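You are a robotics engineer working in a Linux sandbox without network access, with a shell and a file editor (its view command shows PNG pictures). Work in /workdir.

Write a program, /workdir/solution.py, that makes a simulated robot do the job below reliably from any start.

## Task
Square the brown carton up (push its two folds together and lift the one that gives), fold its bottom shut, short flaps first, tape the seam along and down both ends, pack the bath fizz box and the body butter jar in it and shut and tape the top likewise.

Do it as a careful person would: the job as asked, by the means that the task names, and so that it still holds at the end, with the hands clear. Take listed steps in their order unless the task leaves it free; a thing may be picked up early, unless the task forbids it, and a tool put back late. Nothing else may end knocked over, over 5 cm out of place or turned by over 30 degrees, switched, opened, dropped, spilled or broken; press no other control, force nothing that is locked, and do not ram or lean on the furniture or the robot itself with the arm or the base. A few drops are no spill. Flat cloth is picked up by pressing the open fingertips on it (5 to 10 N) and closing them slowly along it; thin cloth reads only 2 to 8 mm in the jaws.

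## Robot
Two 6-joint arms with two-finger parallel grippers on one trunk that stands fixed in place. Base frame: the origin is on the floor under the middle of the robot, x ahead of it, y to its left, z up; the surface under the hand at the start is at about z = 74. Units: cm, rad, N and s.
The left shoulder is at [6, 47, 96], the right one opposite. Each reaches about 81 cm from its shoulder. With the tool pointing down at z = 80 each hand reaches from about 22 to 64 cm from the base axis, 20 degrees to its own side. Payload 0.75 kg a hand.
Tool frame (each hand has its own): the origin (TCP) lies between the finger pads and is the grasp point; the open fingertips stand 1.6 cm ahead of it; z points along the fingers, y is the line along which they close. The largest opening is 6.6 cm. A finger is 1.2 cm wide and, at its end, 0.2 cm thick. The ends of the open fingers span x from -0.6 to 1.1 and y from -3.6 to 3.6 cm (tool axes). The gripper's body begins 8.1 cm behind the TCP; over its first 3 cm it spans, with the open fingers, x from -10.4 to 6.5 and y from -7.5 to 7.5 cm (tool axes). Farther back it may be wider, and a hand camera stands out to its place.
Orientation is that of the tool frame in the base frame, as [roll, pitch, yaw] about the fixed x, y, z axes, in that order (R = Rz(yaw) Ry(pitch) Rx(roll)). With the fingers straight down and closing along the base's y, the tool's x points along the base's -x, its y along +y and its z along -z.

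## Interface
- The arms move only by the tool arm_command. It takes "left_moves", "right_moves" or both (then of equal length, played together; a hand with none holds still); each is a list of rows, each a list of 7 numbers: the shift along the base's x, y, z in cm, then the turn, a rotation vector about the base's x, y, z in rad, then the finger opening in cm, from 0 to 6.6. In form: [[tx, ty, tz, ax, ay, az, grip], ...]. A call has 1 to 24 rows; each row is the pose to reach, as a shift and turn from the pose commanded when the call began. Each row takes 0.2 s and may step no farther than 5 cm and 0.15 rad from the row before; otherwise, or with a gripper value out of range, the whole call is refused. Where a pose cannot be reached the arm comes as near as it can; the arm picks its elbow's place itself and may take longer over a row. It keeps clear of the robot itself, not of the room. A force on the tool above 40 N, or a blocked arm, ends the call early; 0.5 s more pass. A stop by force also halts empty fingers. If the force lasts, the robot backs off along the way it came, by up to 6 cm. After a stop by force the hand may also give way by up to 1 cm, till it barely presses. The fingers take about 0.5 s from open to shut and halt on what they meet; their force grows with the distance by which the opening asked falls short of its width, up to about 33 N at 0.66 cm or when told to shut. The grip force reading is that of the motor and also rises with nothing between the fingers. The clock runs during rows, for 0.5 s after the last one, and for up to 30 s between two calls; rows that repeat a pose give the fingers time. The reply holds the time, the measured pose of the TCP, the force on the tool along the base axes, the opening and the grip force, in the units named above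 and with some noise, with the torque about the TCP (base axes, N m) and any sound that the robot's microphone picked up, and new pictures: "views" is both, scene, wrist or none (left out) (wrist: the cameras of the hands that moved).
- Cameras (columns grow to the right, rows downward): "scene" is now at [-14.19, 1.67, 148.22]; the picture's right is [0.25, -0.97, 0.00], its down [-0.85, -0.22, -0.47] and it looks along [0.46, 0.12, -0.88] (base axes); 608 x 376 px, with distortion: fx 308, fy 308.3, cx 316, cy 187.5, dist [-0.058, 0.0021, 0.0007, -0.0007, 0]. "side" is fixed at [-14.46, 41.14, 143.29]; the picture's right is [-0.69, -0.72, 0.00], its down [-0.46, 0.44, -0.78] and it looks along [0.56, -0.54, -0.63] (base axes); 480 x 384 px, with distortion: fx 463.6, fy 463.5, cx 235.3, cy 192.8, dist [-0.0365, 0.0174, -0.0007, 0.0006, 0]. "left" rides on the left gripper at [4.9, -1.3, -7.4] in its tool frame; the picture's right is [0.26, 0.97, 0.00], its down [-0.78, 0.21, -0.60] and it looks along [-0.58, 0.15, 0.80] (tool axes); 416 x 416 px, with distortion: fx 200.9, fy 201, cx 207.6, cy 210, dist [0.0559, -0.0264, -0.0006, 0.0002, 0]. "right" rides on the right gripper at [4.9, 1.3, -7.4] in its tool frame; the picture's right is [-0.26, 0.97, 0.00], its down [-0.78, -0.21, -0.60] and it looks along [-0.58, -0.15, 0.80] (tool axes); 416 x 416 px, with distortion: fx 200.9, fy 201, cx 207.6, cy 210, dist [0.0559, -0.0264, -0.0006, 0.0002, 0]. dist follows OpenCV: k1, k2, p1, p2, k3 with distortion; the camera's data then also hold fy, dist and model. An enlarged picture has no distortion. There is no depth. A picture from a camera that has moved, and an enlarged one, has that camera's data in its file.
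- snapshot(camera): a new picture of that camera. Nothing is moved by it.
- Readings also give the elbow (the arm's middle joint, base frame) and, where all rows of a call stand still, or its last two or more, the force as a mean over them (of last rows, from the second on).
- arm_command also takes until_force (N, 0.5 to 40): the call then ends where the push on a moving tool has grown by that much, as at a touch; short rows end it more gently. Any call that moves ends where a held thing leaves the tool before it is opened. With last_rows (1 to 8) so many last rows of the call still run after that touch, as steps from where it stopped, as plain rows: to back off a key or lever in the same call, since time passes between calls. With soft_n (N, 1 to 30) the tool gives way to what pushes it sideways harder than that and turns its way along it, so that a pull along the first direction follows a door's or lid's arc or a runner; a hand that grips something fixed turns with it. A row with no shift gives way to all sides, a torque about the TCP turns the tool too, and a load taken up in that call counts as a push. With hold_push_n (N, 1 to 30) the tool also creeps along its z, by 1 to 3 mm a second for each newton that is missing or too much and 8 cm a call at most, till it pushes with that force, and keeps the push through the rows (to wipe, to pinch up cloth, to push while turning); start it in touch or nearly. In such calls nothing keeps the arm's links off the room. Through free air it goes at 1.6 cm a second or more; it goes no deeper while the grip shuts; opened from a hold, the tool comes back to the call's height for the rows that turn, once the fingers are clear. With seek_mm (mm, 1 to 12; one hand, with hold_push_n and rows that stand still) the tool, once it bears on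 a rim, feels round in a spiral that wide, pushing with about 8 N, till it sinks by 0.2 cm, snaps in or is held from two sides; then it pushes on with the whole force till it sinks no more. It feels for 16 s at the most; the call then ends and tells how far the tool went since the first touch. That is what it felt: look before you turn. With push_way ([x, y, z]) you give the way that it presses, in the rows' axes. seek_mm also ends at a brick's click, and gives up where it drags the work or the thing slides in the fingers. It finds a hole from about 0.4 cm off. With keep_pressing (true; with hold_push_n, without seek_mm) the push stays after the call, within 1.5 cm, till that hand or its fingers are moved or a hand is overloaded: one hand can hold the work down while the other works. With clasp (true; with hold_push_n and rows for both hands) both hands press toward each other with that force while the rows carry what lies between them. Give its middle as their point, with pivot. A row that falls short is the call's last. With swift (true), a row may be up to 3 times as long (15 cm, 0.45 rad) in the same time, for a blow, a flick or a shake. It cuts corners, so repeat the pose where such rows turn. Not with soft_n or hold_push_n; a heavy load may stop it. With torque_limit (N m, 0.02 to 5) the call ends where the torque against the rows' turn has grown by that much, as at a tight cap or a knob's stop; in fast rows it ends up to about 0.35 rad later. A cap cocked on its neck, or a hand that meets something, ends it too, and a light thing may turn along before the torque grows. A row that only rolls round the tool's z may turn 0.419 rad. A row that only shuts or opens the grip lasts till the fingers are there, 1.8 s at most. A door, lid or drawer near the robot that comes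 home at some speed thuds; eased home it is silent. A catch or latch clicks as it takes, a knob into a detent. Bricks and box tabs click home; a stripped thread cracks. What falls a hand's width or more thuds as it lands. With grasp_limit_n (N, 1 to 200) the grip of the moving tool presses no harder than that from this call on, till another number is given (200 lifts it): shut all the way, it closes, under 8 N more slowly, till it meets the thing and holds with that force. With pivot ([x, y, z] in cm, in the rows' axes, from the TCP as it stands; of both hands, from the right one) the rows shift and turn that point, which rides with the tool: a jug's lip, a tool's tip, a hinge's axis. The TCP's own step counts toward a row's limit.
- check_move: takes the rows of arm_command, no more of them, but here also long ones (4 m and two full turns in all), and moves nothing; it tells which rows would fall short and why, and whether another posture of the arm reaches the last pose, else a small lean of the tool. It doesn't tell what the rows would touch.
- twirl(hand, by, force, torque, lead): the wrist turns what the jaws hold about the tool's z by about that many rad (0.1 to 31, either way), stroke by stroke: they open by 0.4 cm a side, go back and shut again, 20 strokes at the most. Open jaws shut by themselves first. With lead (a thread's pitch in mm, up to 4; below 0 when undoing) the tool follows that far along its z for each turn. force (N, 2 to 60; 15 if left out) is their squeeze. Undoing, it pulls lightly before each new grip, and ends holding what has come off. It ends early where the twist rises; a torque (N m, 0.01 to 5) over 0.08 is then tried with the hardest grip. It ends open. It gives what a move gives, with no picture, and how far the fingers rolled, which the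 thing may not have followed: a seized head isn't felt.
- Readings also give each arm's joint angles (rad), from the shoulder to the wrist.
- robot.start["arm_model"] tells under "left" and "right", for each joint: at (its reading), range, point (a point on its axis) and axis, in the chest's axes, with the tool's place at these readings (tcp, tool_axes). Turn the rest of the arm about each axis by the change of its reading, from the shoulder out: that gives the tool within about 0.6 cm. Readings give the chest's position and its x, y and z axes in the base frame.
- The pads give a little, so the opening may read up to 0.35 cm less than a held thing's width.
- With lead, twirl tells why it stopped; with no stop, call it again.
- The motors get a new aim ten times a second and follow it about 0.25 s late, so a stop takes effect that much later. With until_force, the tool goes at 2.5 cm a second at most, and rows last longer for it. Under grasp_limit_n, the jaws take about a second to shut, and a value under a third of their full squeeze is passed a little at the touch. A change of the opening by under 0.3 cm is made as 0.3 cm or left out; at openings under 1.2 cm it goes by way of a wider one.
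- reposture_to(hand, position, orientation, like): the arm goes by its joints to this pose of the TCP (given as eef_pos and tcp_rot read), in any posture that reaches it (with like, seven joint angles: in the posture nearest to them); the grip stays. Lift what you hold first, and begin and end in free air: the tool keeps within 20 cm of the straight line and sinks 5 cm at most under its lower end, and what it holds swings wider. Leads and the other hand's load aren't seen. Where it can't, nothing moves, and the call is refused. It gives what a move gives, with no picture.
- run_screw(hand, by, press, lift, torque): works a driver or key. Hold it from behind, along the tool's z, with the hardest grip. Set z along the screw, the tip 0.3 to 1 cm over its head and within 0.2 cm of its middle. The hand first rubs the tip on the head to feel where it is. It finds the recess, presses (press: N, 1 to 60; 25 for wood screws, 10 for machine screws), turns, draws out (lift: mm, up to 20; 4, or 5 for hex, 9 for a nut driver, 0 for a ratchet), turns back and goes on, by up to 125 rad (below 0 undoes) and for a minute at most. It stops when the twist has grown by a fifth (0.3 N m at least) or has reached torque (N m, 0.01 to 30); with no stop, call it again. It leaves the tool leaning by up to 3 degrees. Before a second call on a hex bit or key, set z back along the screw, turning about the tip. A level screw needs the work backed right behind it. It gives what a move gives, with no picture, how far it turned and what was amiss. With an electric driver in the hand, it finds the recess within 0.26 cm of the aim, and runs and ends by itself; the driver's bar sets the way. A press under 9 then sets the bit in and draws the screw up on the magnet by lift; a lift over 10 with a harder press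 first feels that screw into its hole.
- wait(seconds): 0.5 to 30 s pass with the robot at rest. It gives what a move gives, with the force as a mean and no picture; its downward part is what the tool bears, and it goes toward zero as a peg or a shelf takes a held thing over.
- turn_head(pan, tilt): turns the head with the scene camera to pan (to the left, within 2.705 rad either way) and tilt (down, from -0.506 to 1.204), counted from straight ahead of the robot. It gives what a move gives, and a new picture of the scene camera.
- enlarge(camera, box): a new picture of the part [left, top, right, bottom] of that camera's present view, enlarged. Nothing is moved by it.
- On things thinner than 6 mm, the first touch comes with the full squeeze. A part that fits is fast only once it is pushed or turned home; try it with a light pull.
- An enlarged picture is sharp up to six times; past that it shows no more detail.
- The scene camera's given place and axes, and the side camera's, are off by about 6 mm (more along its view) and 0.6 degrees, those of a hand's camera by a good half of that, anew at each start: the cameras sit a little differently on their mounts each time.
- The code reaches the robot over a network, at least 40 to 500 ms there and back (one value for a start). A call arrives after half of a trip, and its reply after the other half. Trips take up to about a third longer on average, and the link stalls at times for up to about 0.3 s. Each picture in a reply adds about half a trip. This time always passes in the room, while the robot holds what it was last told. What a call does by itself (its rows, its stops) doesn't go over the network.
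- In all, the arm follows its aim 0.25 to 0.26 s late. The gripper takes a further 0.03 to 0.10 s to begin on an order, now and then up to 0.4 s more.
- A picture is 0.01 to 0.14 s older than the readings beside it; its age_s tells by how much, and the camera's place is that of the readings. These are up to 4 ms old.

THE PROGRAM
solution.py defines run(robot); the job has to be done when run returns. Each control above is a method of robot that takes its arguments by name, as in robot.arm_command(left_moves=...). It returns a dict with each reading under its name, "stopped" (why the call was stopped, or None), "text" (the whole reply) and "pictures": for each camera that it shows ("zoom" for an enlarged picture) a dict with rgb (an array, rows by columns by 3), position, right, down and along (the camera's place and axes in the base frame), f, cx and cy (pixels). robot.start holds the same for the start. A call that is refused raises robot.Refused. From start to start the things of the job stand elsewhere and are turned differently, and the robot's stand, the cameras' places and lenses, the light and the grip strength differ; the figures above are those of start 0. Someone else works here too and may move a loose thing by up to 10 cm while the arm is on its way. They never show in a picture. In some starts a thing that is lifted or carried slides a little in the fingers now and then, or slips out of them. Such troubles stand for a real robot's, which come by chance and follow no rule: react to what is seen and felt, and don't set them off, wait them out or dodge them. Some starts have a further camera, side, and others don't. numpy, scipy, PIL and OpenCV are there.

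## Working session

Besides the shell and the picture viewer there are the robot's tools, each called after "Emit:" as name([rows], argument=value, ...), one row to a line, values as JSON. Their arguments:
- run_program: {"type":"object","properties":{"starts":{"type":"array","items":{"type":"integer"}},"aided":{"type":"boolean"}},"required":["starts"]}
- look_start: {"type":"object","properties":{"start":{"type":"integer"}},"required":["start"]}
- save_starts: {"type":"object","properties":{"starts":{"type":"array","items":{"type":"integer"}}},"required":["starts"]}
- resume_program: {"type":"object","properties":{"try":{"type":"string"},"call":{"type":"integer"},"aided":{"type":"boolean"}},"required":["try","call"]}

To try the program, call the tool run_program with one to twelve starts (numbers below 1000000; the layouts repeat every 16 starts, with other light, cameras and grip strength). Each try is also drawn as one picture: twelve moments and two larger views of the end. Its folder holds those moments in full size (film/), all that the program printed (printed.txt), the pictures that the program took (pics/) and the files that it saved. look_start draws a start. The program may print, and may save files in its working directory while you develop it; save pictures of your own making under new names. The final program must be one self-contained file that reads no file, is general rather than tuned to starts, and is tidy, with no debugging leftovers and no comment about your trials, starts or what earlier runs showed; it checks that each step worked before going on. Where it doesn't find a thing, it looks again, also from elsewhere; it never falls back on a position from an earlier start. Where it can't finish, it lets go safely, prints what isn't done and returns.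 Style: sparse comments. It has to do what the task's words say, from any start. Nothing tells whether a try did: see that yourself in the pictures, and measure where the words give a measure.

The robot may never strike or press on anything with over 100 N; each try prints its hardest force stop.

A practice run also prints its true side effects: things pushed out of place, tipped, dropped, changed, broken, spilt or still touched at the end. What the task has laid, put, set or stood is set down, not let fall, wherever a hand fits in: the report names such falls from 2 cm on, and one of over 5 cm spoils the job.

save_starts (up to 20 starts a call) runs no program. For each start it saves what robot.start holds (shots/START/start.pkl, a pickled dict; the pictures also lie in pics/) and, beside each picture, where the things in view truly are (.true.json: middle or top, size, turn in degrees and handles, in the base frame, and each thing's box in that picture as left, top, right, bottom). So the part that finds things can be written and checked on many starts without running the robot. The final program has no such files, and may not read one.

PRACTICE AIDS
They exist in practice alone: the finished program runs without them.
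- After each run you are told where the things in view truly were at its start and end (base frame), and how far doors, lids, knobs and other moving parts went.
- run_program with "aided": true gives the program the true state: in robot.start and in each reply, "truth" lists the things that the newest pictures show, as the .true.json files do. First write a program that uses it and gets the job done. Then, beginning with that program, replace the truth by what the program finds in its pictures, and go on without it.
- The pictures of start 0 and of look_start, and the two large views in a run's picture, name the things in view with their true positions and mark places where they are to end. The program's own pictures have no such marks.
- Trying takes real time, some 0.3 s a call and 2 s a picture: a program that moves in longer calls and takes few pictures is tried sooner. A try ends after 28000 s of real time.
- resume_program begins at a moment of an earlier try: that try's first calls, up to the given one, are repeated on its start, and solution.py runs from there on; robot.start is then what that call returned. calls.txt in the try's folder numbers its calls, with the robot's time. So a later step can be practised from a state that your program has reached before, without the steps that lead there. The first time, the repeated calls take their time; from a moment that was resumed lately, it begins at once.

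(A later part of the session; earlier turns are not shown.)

```bash
cd /workdir && sed -n 156,225p runs/088_start49/log.txt | cut -c1-230; ls runs/088_start49 runs/088_start49/film
```

```text
bend_square:35 t=267 c=35.3,-8.0,84.8 y-2 th=88 e1z=-1.00 | l 35.2,11.0,102.5 e=-0.2,0.2,-0.1 F=10,-9,2 | r 34.0,-23.5,102.1 e=-0.3,-0.0,0.2 F=-0,2,-7 
bend_square:36 t=271 c=35.3,-8.0,84.8 y-2 th=88 e1z=-1.00 | l 27.9,20.0,105.7 e=-0.1,0.0,0.3 F=0,0,-7 | r 27.8,-28.5,105.9 e=-0.2,-0.1,0.4 F=2,-0,-6 
SEE carton square_up:2 35,-8,-2,-1,0,0,0,0 err -0.0,0.2,-0.0,-0.2 F0,0,0,0 m=0.98,0.01,0.00
CK 1 272.4
== 2 stand_up
SEE carton stand_up:6 35,-8,-2,-1,0,0,0,0 err -0.0,0.1,-0.3,-0.1 F0,0,0,0 m=0.98,0.01,0.02
SEE stance stand_up:6 35,-8,-2,-1,0,0,0,0 err -0.0,0.1,-0.3,-0.1 F0,0,0,0 m=0.98,0.01,0.02
roll_over:23 t=277 c=35.3,-8.0,84.8 y-2 th=88 e1z=-1.00 | l 48.1,12.9,103.2 e=-0.3,0.1,-0.2 F=2,-2,5 
roll_over:23 t=282 c=35.3,-8.0,84.8 y-2 th=88 e1z=-1.00 | l 33.6,7.1,103.1 e=-0.3,0.1,-0.1 F=-0,0,4 | r 32.5,-22.7,103.1 e=-0.1,-0.1,-0.0 F=2,1,5 
SEE carton roll_over:24 35,-8,-2,-2,0,0,0,0 err -0.0,0.1,-0.1,0.1 F0,0,0,0 m=0.98,0.01,0.02
roll_over:25 t=284 c=35.3,-8.0,84.8 y-2 th=88 e1z=-1.00 | l 33.5,3.4,89.7 e=-0.2,-0.2,0.5 F=-8,5,6 | r 32.8,-19.1,89.2 e=0.0,0.1,0.0 F=-7,-2,6 
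roll_over:26 t=285 c=35.3,-8.0,84.8 y-2 th=88 e1z=-1.00 | l 33.7,3.4,89.0 e=-0.0,-0.2,-0.2 F=1,-2,4 | r 32.7,-19.2,89.2 e=-0.0,0.1,-0.0 F=-5,-0,4 
roll_over:27 t=286 c=35.3,-8.0,84.8 y-2 th=88 e1z=-1.00 | l 33.7,1.3,88.7 e=0.1,0.0,-0.4 F=-7,7,5 | r 32.9,-16.8,88.9 e=0.0,0.0,-0.2 F=-6,-4,5 
squeeze:3 t=288 c=35.3,-8.0,84.8 y-2 th=88 e1z=-1.00 | l 33.7,0.5,88.6 e=0.1,0.0,-0.5 F=-8,7,6 | r 33.0,-16.1,89.0 e=0.1,-0.0,-0.2 F=-7,-4,6 
squeeze:3 t=288 c=35.3,-8.0,84.8 y-2 th=89 e1z=-1.00 | l 33.7,0.4,88.6 e=0.1,0.1,-0.5 F=-8,8,6 | r 33.1,-15.8,89.0 e=0.1,0.0,-0.2 F=-7,-4,5 
squeeze:3 t=289 c=35.4,-7.9,84.9 y-2 th=90 e1z=-1.00 | l 33.8,0.3,88.7 e=0.2,0.2,-0.5 F=-7,12,6 | r 33.2,-15.8,89.0 e=0.2,-0.1,-0.2 F=-8,-8,6 
squeeze:3 t=290 c=35.6,-7.9,84.9 y-3 th=90 e1z=-1.00 | l 34.1,0.3,88.7 e=0.5,0.4,-0.4 F=-8,17,6 | r 33.3,-15.8,88.9 e=0.4,-0.3,-0.2 F=-9,-13,9 
roll_over:32 t=291 c=35.4,-8.0,87.7 y-3 th=90 e1z=-1.00 | l 33.9,0.3,91.5 e=0.4,0.4,-0.6 F=8,-1,-11 | r 33.1,-15.8,91.8 e=0.1,-0.3,-0.3 F=5,-3,-9 
roll_over:36 t=294 c=34.9,-7.4,92.4 y-8 th=88 e1z=-0.87 pitch=-30 | l 36.1,0.7,96.9 e=0.5,0.4,-0.2 F=-1,6,-8 | r 34.2,-15.3,96.8 e=0.2,-0.3,-0.2 F=8,-5,-8 
roll_over:36 t=296 c=34.4,-6.9,92.1 y-10 th=87 F[0 0 0 0] pitch=-57 | l 2.0,8.1,6.4 e=0.3,0.3,-0.4 F=-9,10,4 | r 1.9,-7.9,6.4 e=0.1,-0.3,-0.4 F=1,-4,4 
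roll_over:36 t=299 c=40.2,-12.9,82.8 y-16 th=44 e1z=-0.75 | l 38.4,0.6,88.5 e=-0.1,0.2,-0.7 F=-11,8,4 | r 35.1,-14.6,89.3 e=0.3,-0.1,0.1 F=-5,-5,8 
roll_over:39 t=299 c=40.3,-13.1,82.5 y-16 th=42 e1z=-0.72 | l 38.5,0.6,87.9 e=-0.0,0.2,-0.7 F=-11,8,6 | r 35.1,-14.5,88.8 e=0.3,-0.0,0.2 F=-6,-4,9 
SEE carton roll_over:43 37,-11,30,-41,0,0,0,0 err -3.4,2.6,46.0,-6.5 F0,0,0,0 WRONG ROLL m=0.81,0.05,0.08
roll_over:50 t=304 c=40.0,-13.0,82.1 y-16 th=48 e1z=-0.74 | l 39.3,3.7,88.5 e=-0.0,0.2,-0.1 F=11,-8,-10 | r 34.0,-17.4,88.6 e=-0.1,0.1,-0.0 F=6,4,-10 
roll_over:51 t=306 c=40.0,-13.0,82.1 y-16 th=48 e1z=-0.74 | l 40.4,7.7,104.0 e=0.1,0.4,0.1 F=-1,-1,-6 | r 32.7,-21.5,103.8 e=-0.4,0.0,-0.0 F=-1,0,-8 
roll_over:52 t=308 c=40.0,-13.0,82.1 y-16 th=48 e1z=-0.74 | l 54.4,7.2,109.3 e=-0.2,0.0,0.1 F=2,2,-5 | r 48.0,-28.5,104.6 e=-0.1,0.1,0.1 F=0,-2,-7 
roll_over:52 t=313 c=40.0,-13.0,82.1 y-16 th=48 e1z=-0.74 | l 28.0,19.9,105.9 e=0.0,-0.1,0.5 F=2,0,-7 | r 27.9,-28.7,105.6 e=-0.1,-0.1,0.1 F=1,-1,-7 
SEE carton stand_up:9 40,-13,-15,-41,0,0,0,0 err -0.2,0.0,1.2,-1.4 F0,0,0,0 m=0.98,0.01,0.08
SEE stance stand_up:9 40,-13,-15,-41,0,0,0,0 err -0.2,0.0,1.2,-1.4 F0,0,0,0 m=0.98,0.01,0.08
RETRY Traceback (most recent call last):
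  File "solution.py", line 1001, in persist
    return step()
  File "solution.py", line 1268, in stand_up
    raise Trouble('the carton does not stand square in its place')
<run_path>.Trouble: the carton does not stand square in its place

retreat:-889 t=316 c=40.0,-13.0,82.1 y-16 th=48 e1z=-0.74 | l 27.9,19.9,110.1 e=-0.1,-0.1,0.2 F=-7,8,-9 
retreat:-888 t=317 c=40.0,-13.0,82.1 y-16 th=48 e1z=-0.74 | l 27.9,19.8,110.2 e=-0.1,-0.1,0.3 F=-8,9,-9 
retreat:-889 t=319 c=40.0,-13.0,82.1 y-16 th=48 e1z=-0.74 | r 27.6,-29.6,110.0 e=-0.1,-0.0,0.4 F=-3,1,-8 
retreat:-888 t=320 c=40.0,-13.0,82.1 y-16 th=48 e1z=-0.74 | r 27.6,-29.6,110.0 e=-0.1,-0.0,0.4 F=-2,1,-8 
retreat:-884 t=322 c=40.0,-13.0,82.1 y-16 th=48 e1z=-0.74 | l 28.2,20.1,105.6 e=0.2,0.1,0.2 F=8,-10,6 
retreat:-884 t=323 c=40.0,-13.0,82.1 y-16 th=48 e1z=-0.74 | r 28.2,-28.5,105.4 e=0.2,0.1,-0.0 F=2,-0,6 
SEE carton stand_up:6 40,-13,-15,-41,0,0,0,0 err -0.2,0.0,1.2,-1.4 F0,0,0,0 m=0.98,0.01,0.08
SEE stance stand_up:6 40,-13,-15,-41,0,0,0,0 err -0.2,0.0,1.2,-1.4 F0,0,0,0 m=0.98,0.01,0.08
roll_over:23 t=328 c=40.0,-13.0,82.1 y-16 th=48 e1z=-0.74 | l 54.3,8.9,108.0 e=0.1,-0.0,-0.2 F=-10,9,-2 | r 49.0,-36.2,103.7 e=-0.0,0.1,-0.0 F=1,3,6 
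roll_over:23 t=334 c=40.0,-13.0,82.1 y-16 th=48 e1z=-0.74 | l 41.8,2.1,102.7 e=0.1,0.2,-0.4 F=-13,6,1 | r 34.0,-27.0,103.0 e=-0.2,-0.1,-0.1 F=4,2,6 
SEE carton roll_over:24 40,-13,-15,-41,0,0,0,0 err -0.2,0.0,1.2,-1.4 F0,0,0,0 m=0.98,0.01,0.08
roll_over:25 t=336 c=41.7,-12.5,79.5 y-1 th=43 e1z=-0.01 | l 41.5,1.1,89.1 e=-0.0,-0.1,-0.0 F=-1,3,4 | r 34.4,-26.1,89.1 e=0.1,0.2,-0.0 F=-6,0,8 
roll_over:26 t=337 c=41.8,-12.6,79.6 y-2 th=43 e1z=-0.02 | l 41.7,1.3,89.0 e=0.1,0.1,-0.2 F=12,-8,-10 | r 34.2,-26.1,89.0 e=-0.1,0.1,-0.2 F=-4,1,-6 
roll_over:27 t=339 c=44.1,-8.5,79.4 y-4 th=42 e1z=-0.00 | l 40.2,-3.7,89.1 e=-0.0,0.1,-0.1 F=-11,10,5 | r 36.0,-21.4,89.2 e=0.4,-0.1,0.1 F=-6,-4,7 
squeeze:3 t=340 c=44.2,-8.2,79.2 y-5 th=40 e1z=-0.00 | l 40.0,-4.4,89.1 e=0.0,0.2,-0.1 F=-11,10,6 | r 36.1,-20.6,89.1 e=0.3,-0.1,-0.0 F=-6,-4,6 
squeeze:3 t=341 c=44.2,-8.2,79.2 y-5 th=40 e1z=0.00 | l 40.0,-4.6,89.0 e=0.0,0.1,-0.1 F=-11,10,6 | r 36.2,-20.4,89.1 e=0.3,-0.1,-0.1 F=-7,-4,4 
squeeze:3 t=342 c=44.3,-8.2,79.1 y-5 th=39 e1z=-0.00 | l 40.0,-4.8,89.0 e=0.0,0.1,-0.1 F=-11,10,6 | r 36.2,-20.2,89.1 e=0.3,-0.1,-0.0 F=-7,-4,6 
squeeze:3 t=343 c=44.2,-8.2,79.1 y-5 th=39 e1z=-0.00 | l 39.8,-5.0,88.9 e=-0.0,0.1,-0.2 F=-10,11,6 | r 36.2,-20.0,89.1 e=0.2,-0.0,-0.0 F=-7,-4,5 
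squeeze:3 t=344 c=44.3,-8.2,79.0 y-5 th=38 e1z=-0.00 | l 39.8,-5.2,89.0 e=-0.1,0.1,-0.2 F=-12,10,6 | r 36.3,-19.7,89.1 e=0.3,0.0,-0.0 F=-6,-4,5 
squeeze:3 t=344 c=44.3,-8.1,79.0 y-6 th=38 e1z=-0.00 | l 39.8,-5.4,89.0 e=0.0,0.1,-0.1 F=-12,11,5 | r 36.3,-19.5,89.1 e=0.2,0.1,-0.0 F=-6,-4,7 
squeeze:3 t=345 c=44.3,-8.1,78.9 y-6 th=38 e1z=-0.00 | l 39.7,-5.6,89.0 e=0.0,0.1,-0.1 F=-11,10,6 | r 36.4,-19.3,89.2 e=0.2,0.1,0.0 F=-7,-3,6 
squeeze:3 t=346 c=44.4,-8.1,78.9 y-6 th=37 e1z=-0.00 | l 39.7,-5.8,89.1 e=-0.0,0.1,-0.1 F=-11,11,6 | r 36.5,-19.2,89.1 e=0.3,0.0,-0.0 F=-7,-4,6 
squeeze:3 t=347 c=44.4,-8.1,78.8 y-6 th=36 e1z=-0.00 | l 39.7,-6.0,89.0 e=0.1,0.1,-0.1 F=-10,9,6 | r 36.5,-19.0,89.1 e=0.3,-0.0,-0.1 F=-7,-4,5 
squeeze:3 t=348 c=44.5,-8.1,78.8 y-6 th=36 e1z=-0.00 | l 39.6,-6.2,89.0 e=0.0,0.1,-0.2 F=-8,9,6 | r 36.5,-18.8,89.1 e=0.2,0.0,-0.1 F=-6,-4,5 
squeeze:3 t=348 c=44.5,-8.0,78.8 y-6 th=36 e1z=-0.00 | l 39.6,-6.4,89.0 e=0.1,0.1,-0.1 F=-12,10,5 | r 36.6,-18.6,89.1 e=0.3,0.0,-0.0 F=-8,-4,5 
squeeze:3 t=349 c=44.5,-8.1,78.7 y-6 th=35 e1z=-0.00 | l 39.5,-6.5,89.0 e=0.0,0.1,-0.2 F=-11,10,5 | r 36.6,-18.4,89.1 e=0.2,0.0,-0.0 F=-7,-3,5 
squeeze:3 t=350 c=44.5,-8.1,78.7 y-6 th=35 e1z=-0.00 | l 39.4,-6.8,88.9 e=-0.0,0.1,-0.2 F=-11,10,6 | r 36.6,-18.2,89.1 e=0.2,0.0,-0.0 F=-7,-4,6 
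squeeze:3 t=351 c=44.5,-8.1,78.6 y-6 th=34 e1z=-0.00 | l 39.3,-6.9,88.8 e=-0.0,0.1,-0.3 F=-11,10,6 | r 36.7,-18.0,89.2 e=0.2,0.0,0.0 F=-6,-3,6 
squeeze:3 t=352 c=44.4,-8.2,78.5 y-6 th=34 e1z=-0.00 | l 39.3,-7.2,88.8 e=-0.0,0.0,-0.3 F=-12,11,6 | r 36.7,-17.8,89.2 e=0.2,0.1,0.0 F=-6,-2,3 
squeeze:3 t=352 c=44.4,-8.2,78.5 y-6 th=34 e1z=-0.00 | l 39.3,-7.4,88.8 e=-0.0,0.0,-0.3 F=-11,12,5 | r 36.8,-17.6,89.2 e=0.2,0.0,0.1 F=-6,-3,5 
squeeze:3 t=353 c=44.4,-8.2,78.5 y-6 th=34 e1z=-0.00 | l 39.2,-7.6,88.9 e=-0.0,0.0,-0.2 F=-12,12,6 | r 36.9,-17.5,89.2 e=0.2,-0.0,0.1 F=-7,-4,6 
RETRY , in persist
    return step()
  File "solution.py", line 1266, in stand_up
runs/088_start49:
calls.txt
ck_-1.pkl
ck_0.pkl
ck_1.pkl
film
film.png
img_000.png
img_001.png
img_002.png
img_003.png
img_004.png
img_005.png
img_006.png
img_007.png
img_008.png
img_009.png
img_010.png
img_011.png
img_012.png
img_013.png
img_014.png
img_015.png
img_016.png
img_017.png
img_018.png
img_019.png
img_020.png
img_021.png
img_022.png
img_023.png
img_024.png
img_025.png
img_026.png
img_027.png
img_028.png
img_029.png
img_030.png
img_031.png
img_032.png
img_033.png
img_034.png
img_035.png
img_036.png
img_037.png
img_038.png
img_039.png
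img_040.png
img_041.png
img_042.png
img_043.png
img_044.png
img_045.png
log.txt
look_000.pkl
look_001.pkl
look_002.pkl
look_003.pkl
look_004.pkl
look_005.pkl
look_006.pkl
look_007.pkl
look_008.pkl
look_009.pkl
look_010.pkl
look_011.pkl
look_012.pkl
look_013.pkl
look_014.pkl
look_015.pkl
look_016.pkl
look_017.pkl
look_018.pkl
look_019.pkl
look_020.pkl
look_021.pkl
look_022.pkl
look_023.pkl
look_024.pkl
look_025.pkl
look_026.pkl
look_027.pkl
look_028.pkl
look_029.pkl
look_030.pkl
look_031.pkl
look_032.pkl
look_033.pkl
look_034.pkl
look_035.pkl
look_036.pkl
look_037.pkl
look_038.pkl
look_039.pkl
look_040.pkl
look_041.pkl
look_042.pkl
look_043.pkl
look_044.pkl
look_045.pkl
pics
printed.txt
solution.py
truth.jsonl

runs/088_start49/film:
00_0s.png
01_10s.png
02_34s.png
03_57s.png
04_70s.png
05_97s.png
06_126s.png
07_160s.png
08_200s.png
09_257s.png
10_321s.png
11_389s.png
```

```bash
cd /workdir && tail -12 runs/088_start49/printed.txt | cut -c1-400; grep -n -E "29[4-9]\.|30[0-4]\." runs/088_start49/calls.txt | cut -c1-200 | head; cat dev/core.py
```

```text
retry t=313 stand_up the carton does not stand square in its place
retry t=353 stand_up the carton is not between the hands
retry t=376 stand_up the left hand cannot reach [ 54. -14. 102.]
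FAILED in 2 stand_up Trouble('the left hand cannot reach [ 56.  -7. 103.]')
203:203 296.1 s arm_command
204:204 298.6 s arm_command
205:205 299.4 s arm_command
206:206 299.5 s enlarge
207:207 304.1 s arm_command
from contextlib import suppress
from dataclasses import dataclass, replace

import cv2
import numpy as np
from scipy.optimize import least_squares
from scipy.spatial.transform import Rotation as Rot

HANDS = ('left', 'right')
X, Y, Z = np.eye(3)
TIP = 1.6
STIFFNESS = np.array([130, 300, 400, 45, 80, 30]) * 100


class Trouble(Exception):
    """A step that cannot be carried out."""


class Stopped(Trouble):
    """A move that ended on force."""


class Dropped(Trouble):
    """A held thing has left the fingers."""


def vec(*v):
    return np.array(v, float)


def unit(v):
    v = np.asarray(v, float)
    return v / np.linalg.norm(v)


def expm(w):
    return cv2.Rodrigues(np.asarray(w, float))[0]


def logm(R):
    return Rot.from_matrix(R).as_rotvec()


def turn(axis, deg):
    return expm(unit(axis) * np.radians(deg))


def heading(deg):
    return turn(Z, deg) @ X


def frame(z, x=None, y=None):
    z = unit(z)
    if x is None:
        x = np.cross(y, z)
    x = unit(x - z * (x @ z))
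    return np.column_stack([x, np.cross(z, x), z])


DOWN = frame(-Z, y=Y)


def about_y(a):
    return expm(Y * a)


def about_z(a):
    return expm(Z * a)


class Arm:
    """Kinematics of one arm, the zero errors of its joints, and the lag that friction gives them."""

    def __init__(self, start, side):
        model = start['arm_model'][side]
        self.used = [i for i, a in enumerate(model['axis']) if np.any(a)]
        points = np.array(model['point'])[self.used] + start['chest position']
        self.limits = np.array(model['range'])[self.used]
        self.shoulder = points[1]
        self.upper = np.linalg.norm(points[2] - points[1])
        self.fore = np.linalg.norm(points[4] - points[2])
        self.hand = np.linalg.norm(vec(*model['tcp']) + start['chest position'] - points[4])
        upper, ahead = points[2] - points[1], np.cross(model['axis'][self.used[1]], Z)
        self.crook = np.arctan2(upper @ ahead, upper[2]) - model['at'][self.used[1]]
        self.sense = np.sign(model['axis'][0][2])
        self.grip = start[side + '_opening']
        self.zero = np.zeros(6)
        self.trim = np.zeros((2, 6))
        self.load = None

    def links(self, q):
        """Elbow, wrist, and the tool's position and orientation."""
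        s, q = self.sense, q + self.zero
        base = about_z(s * q[0])
        fore = base @ about_y(q[1] + q[2])
        R = fore @ about_z(s * q[3]) @ about_y(q[4]) @ about_z(s * q[5])
        elbow = self.shoulder + self.upper * (base @ about_y(q[1] + self.crook))[:, 2]
        wrist = elbow + self.fore * fore[:, 2]
        return elbow, wrist, wrist + self.hand * R[:, 2], R

    def fk(self, q):
        return self.links(q)[2:]

    def told(self, q):
        """The pose that the robot itself reckons for these joints."""
        return self.fk(q - self.zero)

    def ik(self, p, R, bend=1, roll=0.0):
        """Joints with the wrist bent the given way, or None. The last one may stop a little short."""
        w = p - self.hand * R[:, 2] - self.shoulder
        d, a, b = np.linalg.norm(w), self.upper, self.fore
        if not 10 < d < a + b - 0.5:
            return None
        aim, drop = np.arctan2(w[1], w[0]), np.arccos(w[2] / d)
        q2 = drop - np.arccos((a * a + d * d - b * b) / (2 * a * d)) - self.crook
        pitch = drop + np.arccos((b * b + d * d - a * a) / (2 * b * d))
        M = (about_z(aim) @ about_y(pitch)).T @ R
        s = self.sense
        q = vec(s * aim, q2, pitch - q2, s * np.arctan2(bend * M[1, 2], bend * M[0, 2]),
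                bend * np.arccos(np.clip(M[2, 2], -1, 1)), s * np.arctan2(bend * M[2, 1], -bend * M[2, 0]))
        q -= self.zero
        limit = self.limits[5, 1] - 0.05
        q[5] = np.clip(min((k for k in q[5] + 2 * np.pi * np.arange(-1, 2) if abs(k) < limit + 0.35),
                           key=lambda k: abs(k - roll)), -limit, limit)
        return q if self.slack(q) > 0.04 else None

    def within(self, p, R, grip):
        """Draws a pose that is a little too far away back toward the shoulder."""
        back = unit(self.shoulder + self.hand * R[:, 2] - p)
        for d in np.arange(0, 4, 0.25):
            if self.nearest(p + (d - 0.25) * back, R, self.q) is not None:
                return p + d * back, R, grip
        return p, R, grip

    def slack(self, q):
        return min((q - self.limits[:, 0]).min(), (self.limits[:, 1] - q).min())

    def nearest(self, p, R, q):
        found = [s for s in (self.ik(p, R, 1, q[5]), self.ik(p, R, -1, q[5])) if s is not None]
        return min(found, key=lambda s: np.abs(s - q).max(), default=None)

    def sag(self, q):
        """How far the joints give under what the hand carries."""
        if not self.load:
            return 0
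        weight, point = self.load
        heights = np.array([p[2] + R[2] @ point for p, R in map(self.fk, q + np.eye(7, 6) / 1e4)])
        return 1e4 * (heights[:6] - heights[6]) * weight / STIFFNESS

    def lag_band(self, q):
        reach = np.hypot(*(self.links(q)[1] - self.shoulder)[:2])
        return vec((-4, 1, -3, -6, -5, -6), (3, 8 + 0.8 * reach, 17, 3, 6, 4)) / 1e3 + self.trim


class Rig:
    """Cartesian moves of both arms, with their friction made up for."""

    def __init__(self, robot):
        self.robot = robot
        self.read = robot.start
        self.heard = ''
        self.cams = dict(robot.start.get('pictures') or {})
        self.arm = {h: Arm(robot.start, h) for h in HANDS}
        for h in HANDS:
            self.sync(h)

    def misreading(self, h):
        """The shift and the turn that take what is read of a hand to where it truly is."""
        a, q = self.arm[h], self.joints(h)
        (p, R), (told_p, told_R) = a.fk(q), a.told(q)
        return p - R @ told_R.T @ told_p, R @ told_R.T

    def pos(self, h):
        shift, R = self.misreading(h)
        return shift + R @ self.read[h + '_eef_pos']

    def rot(self, h):
        return self.arm[h].fk(self.joints(h))[1]

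    def tip(self, h):
        return self.pos(h) + TIP * self.rot(h)[:, 2]

    def joints(self, h):
        return np.array(self.read[h + '_joint angles'])[self.arm[h].used]

    def force(self, h):
        return vec(*self.read[h + '_force'])

    def opening(self, h):
        return self.read[h + '_opening']

    def lag(self, h):
        return self.pos(h) - self.arm[h].p

    def take(self, reply):
        if 'left_eef_pos' in reply:
            self.read = reply
        self.cams.update(reply.get('pictures') or {})
        self.heard += str(reply.get('heard') or '')
        return reply

    def sync(self, h):
        """After a stop the arm holds where it is."""
        a = self.arm[h]
        a.q = self.joints(h)
        a.off = np.mean(a.lag_band(a.q), axis=0)
        a.p, a.R = a.fk(a.q)
        a.sent = a.told(a.q - a.off + a.sag(a.q))

    def repose(self, h, q=None):
        """Goes to these joints by the robot's own means; the commanded pose is then known."""
        a = self.arm[h]
        q = self.joints(h) if q is None else q
        p, R = a.told(q)
        like = np.zeros(7)
        like[a.used] = q
        self.take(self.robot.reposture_to(hand=h, position=p.tolist(), like=like.tolist(),
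                                          orientation=Rot.from_matrix(R).as_euler('xyz').tolist()))
        self.sync(h)
        a.sent, a.off = (p, R), a.q - q

    def stretch(self, start, aim, speed, spin, free):
        """Joints, row by row: along a straight line, or (`free`) by the joints."""
        ends = {h: self.arm[h].fk(q) for h, q in start.items()}
        swing = {h: logm(aim[h][1] @ ends[h][1].T) for h in start}

        def joints(h, k, near):
            a, (p, R) = self.arm[h], ends[h]
            if free:
                q = a.ik(*aim[h][:2], np.sign(start[h][4]), start[h][5])
                q = None if q is None else start[h] + (q - start[h]) * k
            else:
                q = a.nearest(p + (aim[h][0] - p) * k, expm(swing[h] * k) @ R, near)
            if q is None:
                raise Trouble(f'the {h} hand cannot reach {np.round(aim[h][0])}')
            return q

        n = max(max(np.linalg.norm(aim[h][0] - ends[h][0]) / speed,
                    np.linalg.norm(swing[h]) / spin) for h in start)
        n = max(1, int(np.ceil(n / 0.2 - 1e-3)))
        rows, done, todo = [start], 0.0, [k / n for k in range(n, 0, -1)]
        while todo:
            row = {h: joints(h, todo[-1], rows[-1][h]) for h in start}
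            if max(np.abs(row[h] - rows[-1][h]).max() for h in start) < 0.22:
                rows.append(row)
                done = todo.pop()
            elif todo[-1] - done > 0.002:
                todo.append((done + todo[-1]) / 2)
            else:
                raise Trouble('a wrist would have to flip over')
        return rows[1:]

    def plan(self, paths, speed, spin, free):
        """Rows of (aim, joints, lag, pose to send, grip) for each hand."""
        rows = {h: [] for h in paths}
        last = {h: (self.arm[h].p, self.arm[h].R, self.arm[h].grip) for h in paths}
        q, off = ({h: getattr(self.arm[h], key) for h in paths} for key in ('q', 'off'))
        for step in zip(*paths.values()):
            last = {h: self.arm[h].within(*(old if new is None else new for new, old in zip(s, last[h])))
                    for h, s in zip(paths, step)}
            for row in self.stretch(dict(q), last, speed, spin, free):
                for h, new in row.items():
                    a = self.arm[h]
                    low, high = a.lag_band(new)
                    off[h] = np.clip(off[h] - 6 * (new - q[h]), np.minimum(low, off[h]), np.maximum(high, off[h]))
                    q[h] = new
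                    rows[h].append((a.fk(new), new, off[h], a.told(new - off[h] + a.sag(new)), last[h][2]))
        return rows

    def move(self, paths, speed=14.0, spin=0.55, free=False, **options):
        """Follows lists of (position, orientation, grip), None for 'as it is'. False if stopped."""
        for h in paths if free else ():
            self.arm[h].trim[:] = 0
        rows = self.plan(paths, min(speed, 20), min(spin, 0.65), free)
        sent = {h: self.arm[h].sent for h in rows}
        ready = []
        for step in zip(*rows.values()):
            step = dict(zip(rows, step))
            swing = {h: logm(r[3][1] @ sent[h][1].T) for h, r in step.items()}
            n = int(max(max(np.linalg.norm(r[3][0] - sent[h][0]) / 4.9, np.linalg.norm(swing[h]) / 0.148)
                        for h, r in step.items())) + 1
            for k in range(1, n + 1):
                ready.append({h: (*r[:3], (sent[h][0] + (r[3][0] - sent[h][0]) * k / n,
                                           expm(swing[h] * k / n) @ sent[h][1]), *r[4:])
                              for h, r in step.items()})
            sent = {h: r[3] for h, r in step.items()}
        for i in range(0, len(ready), 24):
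            part = ready[i:i + 24]
            moves = {h + '_moves': [[*(r[h][3][0] - self.arm[h].sent[0]).tolist(),
                                     *logm(r[h][3][1] @ self.arm[h].sent[1].T).tolist(),
                                     float(np.clip(r[h][4], 0, 6.6))] for r in part] for h in rows}
            reply = self.take(self.robot.arm_command(**moves, **options))
            for h, r in part[-1].items():
                a = self.arm[h]
                (a.p, a.R), a.q, a.off, a.sent, a.grip = r
            short = [h for h in rows if any(k.startswith(h + ' hand out of reach') for k in reply)]
            if reply['stopped'] or short:
                for h in HANDS if reply['stopped'] else short:
                    self.sync(h)
                return False
        return True

    def swing(self, poses, bend, **options):
        """Goes by the joints to poses with the wrists bent the given way."""
        before, after = {}, {}
        for h, (p, R, grip) in poses.items():
            a = self.arm[h]
            q = a.ik(p, R, bend)
            if q is None:
                raise Trouble(f'the {h} hand cannot reach {np.round(p)}')
            if a.q[4] * bend < 0:
                ways = np.clip((bend * vec(-0.3, 0.3) - a.q[4]) / (q[4] - a.q[4]), 0, 1)
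                near, after[h] = (a.q + (q - a.q) * k for k in ways)
                before[h] = [(*a.fk(near), grip)]
        if before:
            self.move(before, free=True, **options)
        for h, q in after.items():
            self.repose(h, q)
        return self.move({h: [pose] for h, pose in poses.items()}, free=True, **options)

    def go(self, h, p=None, R=None, grip=None, **options):
        return self.move({h: [(p, R, grip)]}, **options)

    def shift(self, h, d, **options):
        return self.go(h, self.arm[h].p + d, **options)

    def settle(self, *hands):
        """In free air: takes up what the hands are still off their aims."""
        for h in hands:
            a = self.arm[h]
            now = self.joints(h)
            band, lag = a.lag_band(now), a.off + now - a.q
            for edge, out in enumerate((-1, 1)):
                beyond = out * (lag - band[edge])
                a.trim[edge] += out * np.where(beyond > 0, beyond, beyond / 2 * (out * (a.off - band[edge]) > -1e-4))
            a.q, a.off = now, lag
        self.move({h: [(None, None, None)] for h in hands})


def project(cam, points):
    d = np.asarray(points, float) - cam['position']
    depth = np.maximum(d @ cam['along'], 1)
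    x, y = d @ cam['right'] / depth, d @ cam['down'] / depth
    if 'dist' in cam:
        k1, k2, p1, p2, k3 = cam['dist']
        r2 = np.minimum(x * x + y * y, 2)
        s = 1 + k1 * r2 + k2 * r2 ** 2 + k3 * r2 ** 3
        x, y = (x * s + 2 * p1 * x * y + p2 * (r2 + 2 * x * x),
                y * s + p1 * (r2 + 2 * y * y) + 2 * p2 * x * y)
    return np.stack([cam['cx'] + cam['f'] * x, cam['cy'] + cam.get('fy', cam['f']) * y], -1)
```

```bash
cd /workdir && cat dev/things.py; cat dev/hooks.py
```

```text
TABLE = 74.0
SIDE = {'left': 1, 'right': -1}
LYING, BOTTOM_UP, ON_END, TOP_UP = 0, 90, 180, 270
OPEN, SHUT = (0, 0, 0, 0), (90, 90, 90, 90)
ROLLER, GRIP, HELD_AT = vec(23.5, -3.4, 0), vec(5, 0, 0.2), vec(3.7, 0, -0.4)
TIPPED = turn(X, 180) @ turn(Y, 52)


def wrap(deg, period=360):
    return (deg + period / 2) % period - period / 2


def bearing(v):
    return np.degrees(np.arctan2(v[1], v[0]))


@dataclass
class Flat:
    """The flat carton; yaw points from the short panel on top to the long one."""
    mid: np.ndarray
    yaw: float


@dataclass
class Carton:
    """The opened carton. Flaps are the upper left, right, far and near one; 90 is shut."""
    mid: np.ndarray
    yaw: float
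    roll: float
    skew: float = 0.0
    flaps: tuple = OPEN

    @property
    def U(self):
        return heading(self.yaw)

    @property
    def V(self):
        return heading(self.yaw + 90)

    def at(self, u, v, h):
        """A point along, across and above the middle of the rim."""
        return self.mid + u * self.U + v * self.V + (h + (15.8 if self.roll == BOTTOM_UP else 8.4)) * Z


@dataclass
class Good:
    """A thing to pack: the middle of its top, the heading of its length, and its height."""
    top: np.ndarray
    yaw: float
    height: float


def swept(angle, r, off):
    """Inward and upward place of a point r along a flap and `off` outside it."""
    a = np.radians(angle)
    return r * np.sin(a) - off * np.cos(a), r * np.cos(a) + off * np.sin(a)

import json, pickle, os, sys, re, traceback
np.set_printoptions(precision=2, suppress=True, linewidth=160)
MOCK='mock' in os.getcwd()
def log(*a):
    with open('log.txt','a') as f: print(*a, file=f)
def truth(g): return {t['name']:t for t in g.read.get('truth') or []}
def fmt(v,d=1): return ','.join(f'{x:.{d}f}' for x in v)
WALLS=('front','right','back','left')
def parts_model(c,R,th,fl):
    d=vec(np.cos(th),0,np.sin(th)); n=vec(-np.sin(th),0,np.cos(th)); out={}
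    for w,mid,inw,h in(('front',-7.525*d,Z,4.3),('back',7.525*d,-Z,4.3),('right',10.5*X,n,3.9),('left',-10.5*X,-n,3.9)):
        m=mid-0.175*inw
        out['brown carton'+('' if w=='front' else f' {w} wall'),'centre']=m
        for e,s in(('top',1),('bottom',-1)):
            f=np.radians(fl.get((w,e),0)); p=m+s*h*Y
            out[f'brown carton {w} {e} flap','pivot']=p; out[f'brown carton {w} {e} flap','centre']=p+3.8*(s*Y*np.cos(f)+inw*np.sin(f))
    return {k:c+R@v for k,v in out.items()}
class CT: pass
def carton_truth(T):
    fl={(w,e):T[f'brown carton {w} {e} flap']['now'] for w in WALLS for e in('top','bottom') if f'brown carton {w} {e} flap' in T}
    ths=[T[f'brown carton {w} wall']['now'] if w!='back' else 180-T['brown carton back wall']['now'] for w in WALLS[1:] if f'brown carton {w} wall' in T]
    best=None
    for th in ([np.mean(ths)] if ths else range(0,136,1)):
        M=parts_model(np.zeros(3),np.eye(3),np.radians(th),fl); K=[k for k in M if k[0] in T and k[1] in T[k[0]]]
        if len(K)<3: return None
        A=np.array([M[k] for k in K]); B=np.array([T[k[0]][k[1]] for k in K]); a,b=A.mean(0),B.mean(0)
        r,e=Rot.align_vectors(B-b,A-a)
        if best is None or e<best[0]: best=(e,th,r.as_matrix(),b-r.as_matrix()@a)
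    t=CT(); t.err,t.th,t.R,t.c=best; t.fl=fl; return t
def true_carton(T):
    t=carton_truth(T)
    if t is None: return None
    top=t.R[:,1]; mid=vec(t.c[0],t.c[1],TABLE)
    if abs(top[2])<0.7: return Carton(mid,bearing(top),LYING,90-t.th)
    U=t.R[:,0]*np.sign(t.R[0,0]); V=np.cross(Z,U); e='top' if top[2]>0 else 'bottom'
    short=t.R@vec(np.cos(np.radians(t.th)),0,np.sin(np.radians(t.th))); s=np.sign(short@V)
    order=(('back','front') if s>0 else ('front','back'))+(('right','left') if t.R[0,0]>0 else ('left','right'))
    return Carton(mid,bearing(U),TOP_UP if top[2]>0 else BOTTOM_UP,wrap(bearing(short*s)-bearing(V)),tuple(t.fl.get((w,e),np.nan) for w in order))
def gun_truth(T,R0):
    from scipy.optimize import least_squares
    t=T.get('red tape gun')
    if not t: return None
    c,o=vec(*t['centre']),vec(*t['handles'][0])
    def res(w):
        R=expm(w)@R0; dy=(np.arctan2(R[1,0],R[0,0])-np.radians(t['yaw'])+np.pi)%(2*np.pi)-np.pi
        return np.r_[(R@vec(9.34,1.70,0)-(c-o))/0.05, dy*np.hypot(*R[:2,0])/0.006, (np.arccos(np.clip(R[2,2],-1,1))-np.radians(t['tilt']))/0.006, w/0.2]
    R=expm(least_squares(res,np.zeros(3)).x)@R0
    return (o+c-R@vec(9.34,1.70,0))/2, R
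JOB=[None]
def caller():
    f=sys._getframe(2); names=[]
    while f:
        if f.f_code.co_name not in('move','path','both','fly','go','shift','run','swing','<lambda>','park','logged','look','gauge','view','carry','place','rolls','on_wall','on_top','look_flat','look_for','look_for_gun','stance') and f.f_locals.get('self') is not None and not names:
            if isinstance(f.f_locals['self'],Job): return f'{f.f_code.co_name}:{f.f_lineno-__import__('inspect').unwrap(getattr(Job,f.f_code.co_name,f)).__code__.co_firstlineno if hasattr(Job,f.f_code.co_name) else 0}'
        f=f.f_back
    return '?'
def cstate(g,tag='',hands=HANDS):
    T=truth(g); t=carton_truth(T); out=f"{tag} t={g.read['clock']:.0f} "; job=JOB[0]; c=None
    if t:
        c=true_carton(T); out+=f"c={fmt(t.c)} y{c.yaw:.0f} th={t.th:.0f} "
        tilt=np.degrees(np.arcsin(np.clip(t.R[2,1],-1,1)))
        if c.roll==LYING: out+=f"e1z={t.R[2,0]:.2f} "
        else: out+='F['+' '.join('-' if np.isnan(f) else f'{f:.0f}' for f in c.flaps)+'] '
        if 1.5<abs(tilt)<88.5: out+=f'pitch={tilt:.0f} '
    for h in hands:
        p=g.tip(h)
        if c and c.roll!=LYING: p=(p-c.at(0,0,0))@np.column_stack([c.U,c.V,Z])
        out+=f"| {h[0]} {fmt(p)} e={fmt(g.lag(h))} F={fmt(g.force(h),0)} "
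        if g.arm[h].grip==0 and g.opening(h)>0.15: out+=f'o={g.opening(h):.1f}/{g.read[h+"_gripper_force"]:.0f} '
    if job and g.arm['right'].load and g.opening('right')>1 and g.arm['right'].grip==0:
        m=gun_truth(T,g.rot('right')@job.held[1])
        if m and c:
            F=np.column_stack([c.U,c.V,Z]); est=g.pos('right')+g.rot('right')@(job.held[0]+job.held[1]@ROLLER); r=m[0]+m[1]@ROLLER
            out+=f"| roller {fmt((r-c.at(0,0,0))@F)} d={fmt((r-est)@F)} lean={np.degrees(np.arctan2(m[1][:,0]@c.U,-m[1][2,0])):.0f} T={vec(*g.read['right_ft_torque'])@c.V:.2f} f={fmt(g.force('right')@F,0)} "
    if 'pack' in tag:
        for n in('bath fizz box','body butter jar'):
            if n in T and c: out+=f"| {n[-3:]} {fmt((vec(*T[n]['centre'])-c.at(0,0,0))@np.column_stack([c.U,c.V,Z]))} t{T[n]['tilt']} "
    log(out+(' STOP '+g.read['stopped'][11:90] if g.read['stopped'] else '')+''.join(' SHORT '+str(v)[:110] for k,v in g.read.items() if 'out of reach' in k)+''.join(f' {k}={v}' for k,v in g.read.items() if k=='heard'))
    with open('truth.jsonl','a') as fo: fo.write(json.dumps({'tag':tag,'t':g.read['clock'],'truth':g.read.get('truth'),'aim':{h:[g.arm[h].p.tolist(),g.arm[h].R.tolist()] for h in HANDS},'sent':{h:[v.tolist() for v in g.arm[h].sent] for h in HANDS},'r':{k:v for k,v in g.read.items() if k not in('pictures','truth','arm_model','text')}})+'\n')
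_move=Rig.move
def logged(self,paths,*a,**k):
    ok=_move(self,paths,*a,**k); cstate(self,caller(),tuple(paths)); return ok
Rig.move=logged
_within=Arm.within
def within(self,p,R,grip):
    r=_within(self,p,R,grip); d=np.linalg.norm(r[0]-p)
    if d>0.1: log(f'CLAMP {caller()} {d:.1f} {fmt(p,0)}')
    return r
Arm.within=within
def plain(o):
    if isinstance(o,dict) and set(o)<={'box','jar'}: return {k:plain(v) for k,v in o.items()}
    if isinstance(o,(Carton,Flat,Good)): return ('@'+type(o).__name__,dict(o.__dict__))
    return o
def unplain(o):
    if isinstance(o,dict) and set(o)<={'box','jar'}: return {k:unplain(v) for k,v in o.items()}
    if isinstance(o,tuple) and len(o)==2 and isinstance(o[0],str) and o[0][:1]=='@': return globals()[o[0][1:]](**o[1])
    return o
def record(g,kind,cam,**more):
    n=len([f for f in os.listdir('.') if f.startswith('look_')])
    cv2.imwrite(f'img_{n:03d}.png',cam['rgb'][...,::-1],[cv2.IMWRITE_PNG_COMPRESSION,1])
    pickle.dump({'kind':kind,'tag':caller(),'cam':{k:v for k,v in cam.items() if k!='rgb'},'truth':truth(g),'read':{k:v for k,v in g.read.items() if k not in('pictures','truth','arm_model','text')},**{k:plain(v) for k,v in more.items()}},open(f'look_{n:03d}.pkl','wb'))
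def save_ck(job,name):
    g=job.rig; g.take(g.robot.wait(seconds=0.5))
    pickle.dump({'arm':{h:dict(g.arm[h].__dict__) for h in HANDS},'cams':g.cams,'read':g.read,'job':{k:plain(v) for k,v in job.__dict__.items() if k not in('rig','eyes')},'eyes':{k:plain(v) for k,v in job.eyes.__dict__.items() if k not in('rig','last')}},open(f'ck_{name}.pkl','wb'))
    log(f"CK {name} {g.read['clock']}")
def load_ck(robot,path):
    d=pickle.load(open(path,'rb')); g=Rig.__new__(Rig); g.robot=robot; g.read=robot.start if 'left_eef_pos' in robot.start and not MOCK else d['read']; g.cams=d['cams']; g.arm={}; g.heard=''
    for h in HANDS:
        g.arm[h]=Arm.__new__(Arm); g.arm[h].__dict__.update(d['arm'][h])
        if isinstance(g.arm[h].load,np.ndarray): g.arm[h].load=None
        if MOCK: robot.q[h]=g.arm[h].q; robot.cmd[h]=g.arm[h].sent
    job=Job.__new__(Job); job.rig=g; job.eyes=Eyes(g); job.__dict__.update({k:unplain(v) for k,v in d['job'].items()}); job.eyes.__dict__.update({k:unplain(v) for k,v in d['eyes'].items()})
    return job
def watch(name,err):
    f=getattr(Eyes,name)
    def g(self,*a,**k):
        self.rig.note=(name,a); r=f(self,*a,**k)
        try: e=err(self.rig,truth(self.rig),r,*a) if r is not None and truth(self.rig) else ''
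        except Exception as x: e='?'
        log(f'SEE {name} {caller()} {"NONE" if r is None else r if isinstance(r,(bool,np.bool_)) else fmt(np.r_[r.mid[:2],r.yaw,r.skew,r.flaps],0) if isinstance(r,Carton) else ""} err {e} m={fmt(LASTM[0],2)}'); return r
    setattr(Eyes,name,g)
LASTM=[()]
if not MOCK:
    _ze=zero_errors
    def zero_errors(arm,views):
        z=_ze(arm,views); log('ZERO',None if z is None else fmt(np.degrees(z)))
        if z is not None:
            S=[(q,sight_hand(P,*arm.told(q+z),1)) for P,q in views]; log('ZERO res',' '.join('-' if s is None else f'{np.linalg.norm((arm.told(q+z)[0]-s[0])@s[1]):.2f}' for q,s in S))
        return z
if not MOCK:
    _match=Picture.match
    def match(self,m): LASTM[0]=_match(self,m); return LASTM[0]
    Picture.match=match
    _shot=Eyes.shot
    def shot(self,reply,name):
        cam=_shot(self,reply,name); n=getattr(self.rig,'note',('?',())); record(self.rig,n[0],cam,name=name,args=[plain(a) for a in n[1]],head={k:v for k,v in (self.head or {}).items() if k!='rgb'},error=self.error,table=self.table); return cam
    Eyes.shot=shot
    def e_carton(g,T,r,*a):
        t=true_carton(T); return fmt(np.r_[(r.mid-t.mid)[:2],r.yaw-t.yaw,abs(r.skew)-abs(t.skew)])+' F'+fmt(np.subtract(r.flaps,t.flaps),0)+('' if t.roll==r.roll else ' WRONG ROLL')
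    def e_flat(g,T,r,*a): t=carton_truth(T); return fmt(np.r_[(r.mid-t.c)[:2],wrap(r.yaw-bearing(t.R[:,0]))])
    def e_gun(g,T,r,*a): o,R=gun_truth(T,r[1]); return fmt(np.r_[r[0]-o,wrap(bearing(r[1][:,0])-bearing(R[:,0]))])
    def e_held(g,T,r,p,Q):
        o,R=gun_truth(T,Q@r[1]); V=unit(-R[:,2]*(1,1,0)); return fmt((p+Q@(r[0]+r[1]@ROLLER)-o-R@ROLLER)@np.column_stack([np.cross(V,Z),V,Z]))+' grip '+fmt(-r[1].T@r[0]-HELD_AT)+' rot '+fmt(np.degrees(logm(TIPPED.T@r[1])),0)
    def e_good(g,T,r,n,*a): t=T[{'box':'bath fizz box','jar':'body butter jar'}[n]]; return fmt(np.r_[r.top[:2]-t['centre'][:2],r.top[2]-t['foot_top_z'][1]])
    for n,e in(('carton',e_carton),('stance',e_carton),('flat',e_flat),('gun',e_gun),('held_gun',e_held),('good',e_good),('close_up',e_good),('gun_stays',lambda *a:''),('taped',lambda *a:''),('packed',e_good)): watch(n,e)
_retreat=Job.retreat
def retreat(self,*hands):
    e=sys.exc_info()[1]
    if e: log('RETRY',traceback.format_exc()[-500:]); print(f"retry t={self.rig.read['clock']:.0f}",traceback.extract_tb(e.__traceback__)[1].name,str(e)[:70])
    _retreat(self,*hands)
Job.retreat=retreat
def sabotage(name):
    f=getattr(Job,name)
    def g(self,*a):
        r=f(self,*a); key=f'{name}{self.carton.roll}'
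        if key in FORCE: FORCE.remove(key); raise Trouble('forced')
        return r
    g.__wrapped__=f; setattr(Job,name,g)
def run(robot):
    for n in {k.rstrip('0123456789') for k in FORCE}: sabotage(n)
    job=load_ck(robot,CK) if CK else Job(robot); JOB[0]=job
    for i,(_,step,hands) in enumerate(job.steps(),-1):
        if i<=STAGE or i>LAST: continue
        log(f'== {i} {step.__name__}')
        try: job.persist(step,hands)
        except Exception as e:
            log('FAILED',traceback.format_exc()[-900:]); print('FAILED in',i,step.__name__,repr(e)[:150])
            if MOCK: raise
            return
        save_ck(job,str(i))
    print('done')
if MOCK:
    _drag=Job.drag
    def drag(self,flat,goal,angle):
        _drag(self,flat,goal,angle); self.eyes.moved=(goal,flat.yaw+angle)
    Job.drag=drag
    Job.squeeze=lambda self,hands,across,first,last,pinch:(self.both(hands((first+last)/2)),(first+last)/2)[1]
    _lift=Job.lift_fold; Job.lift_fold=lambda self,*a:(_lift(self,*a),self.both({h:tip_at(a[0].mid+SIDE[h]*17.2*Y+(0.3 if h=="left" else 7)*Z,inward(h,0,20),0) for h in HANDS}),True)[2]
```

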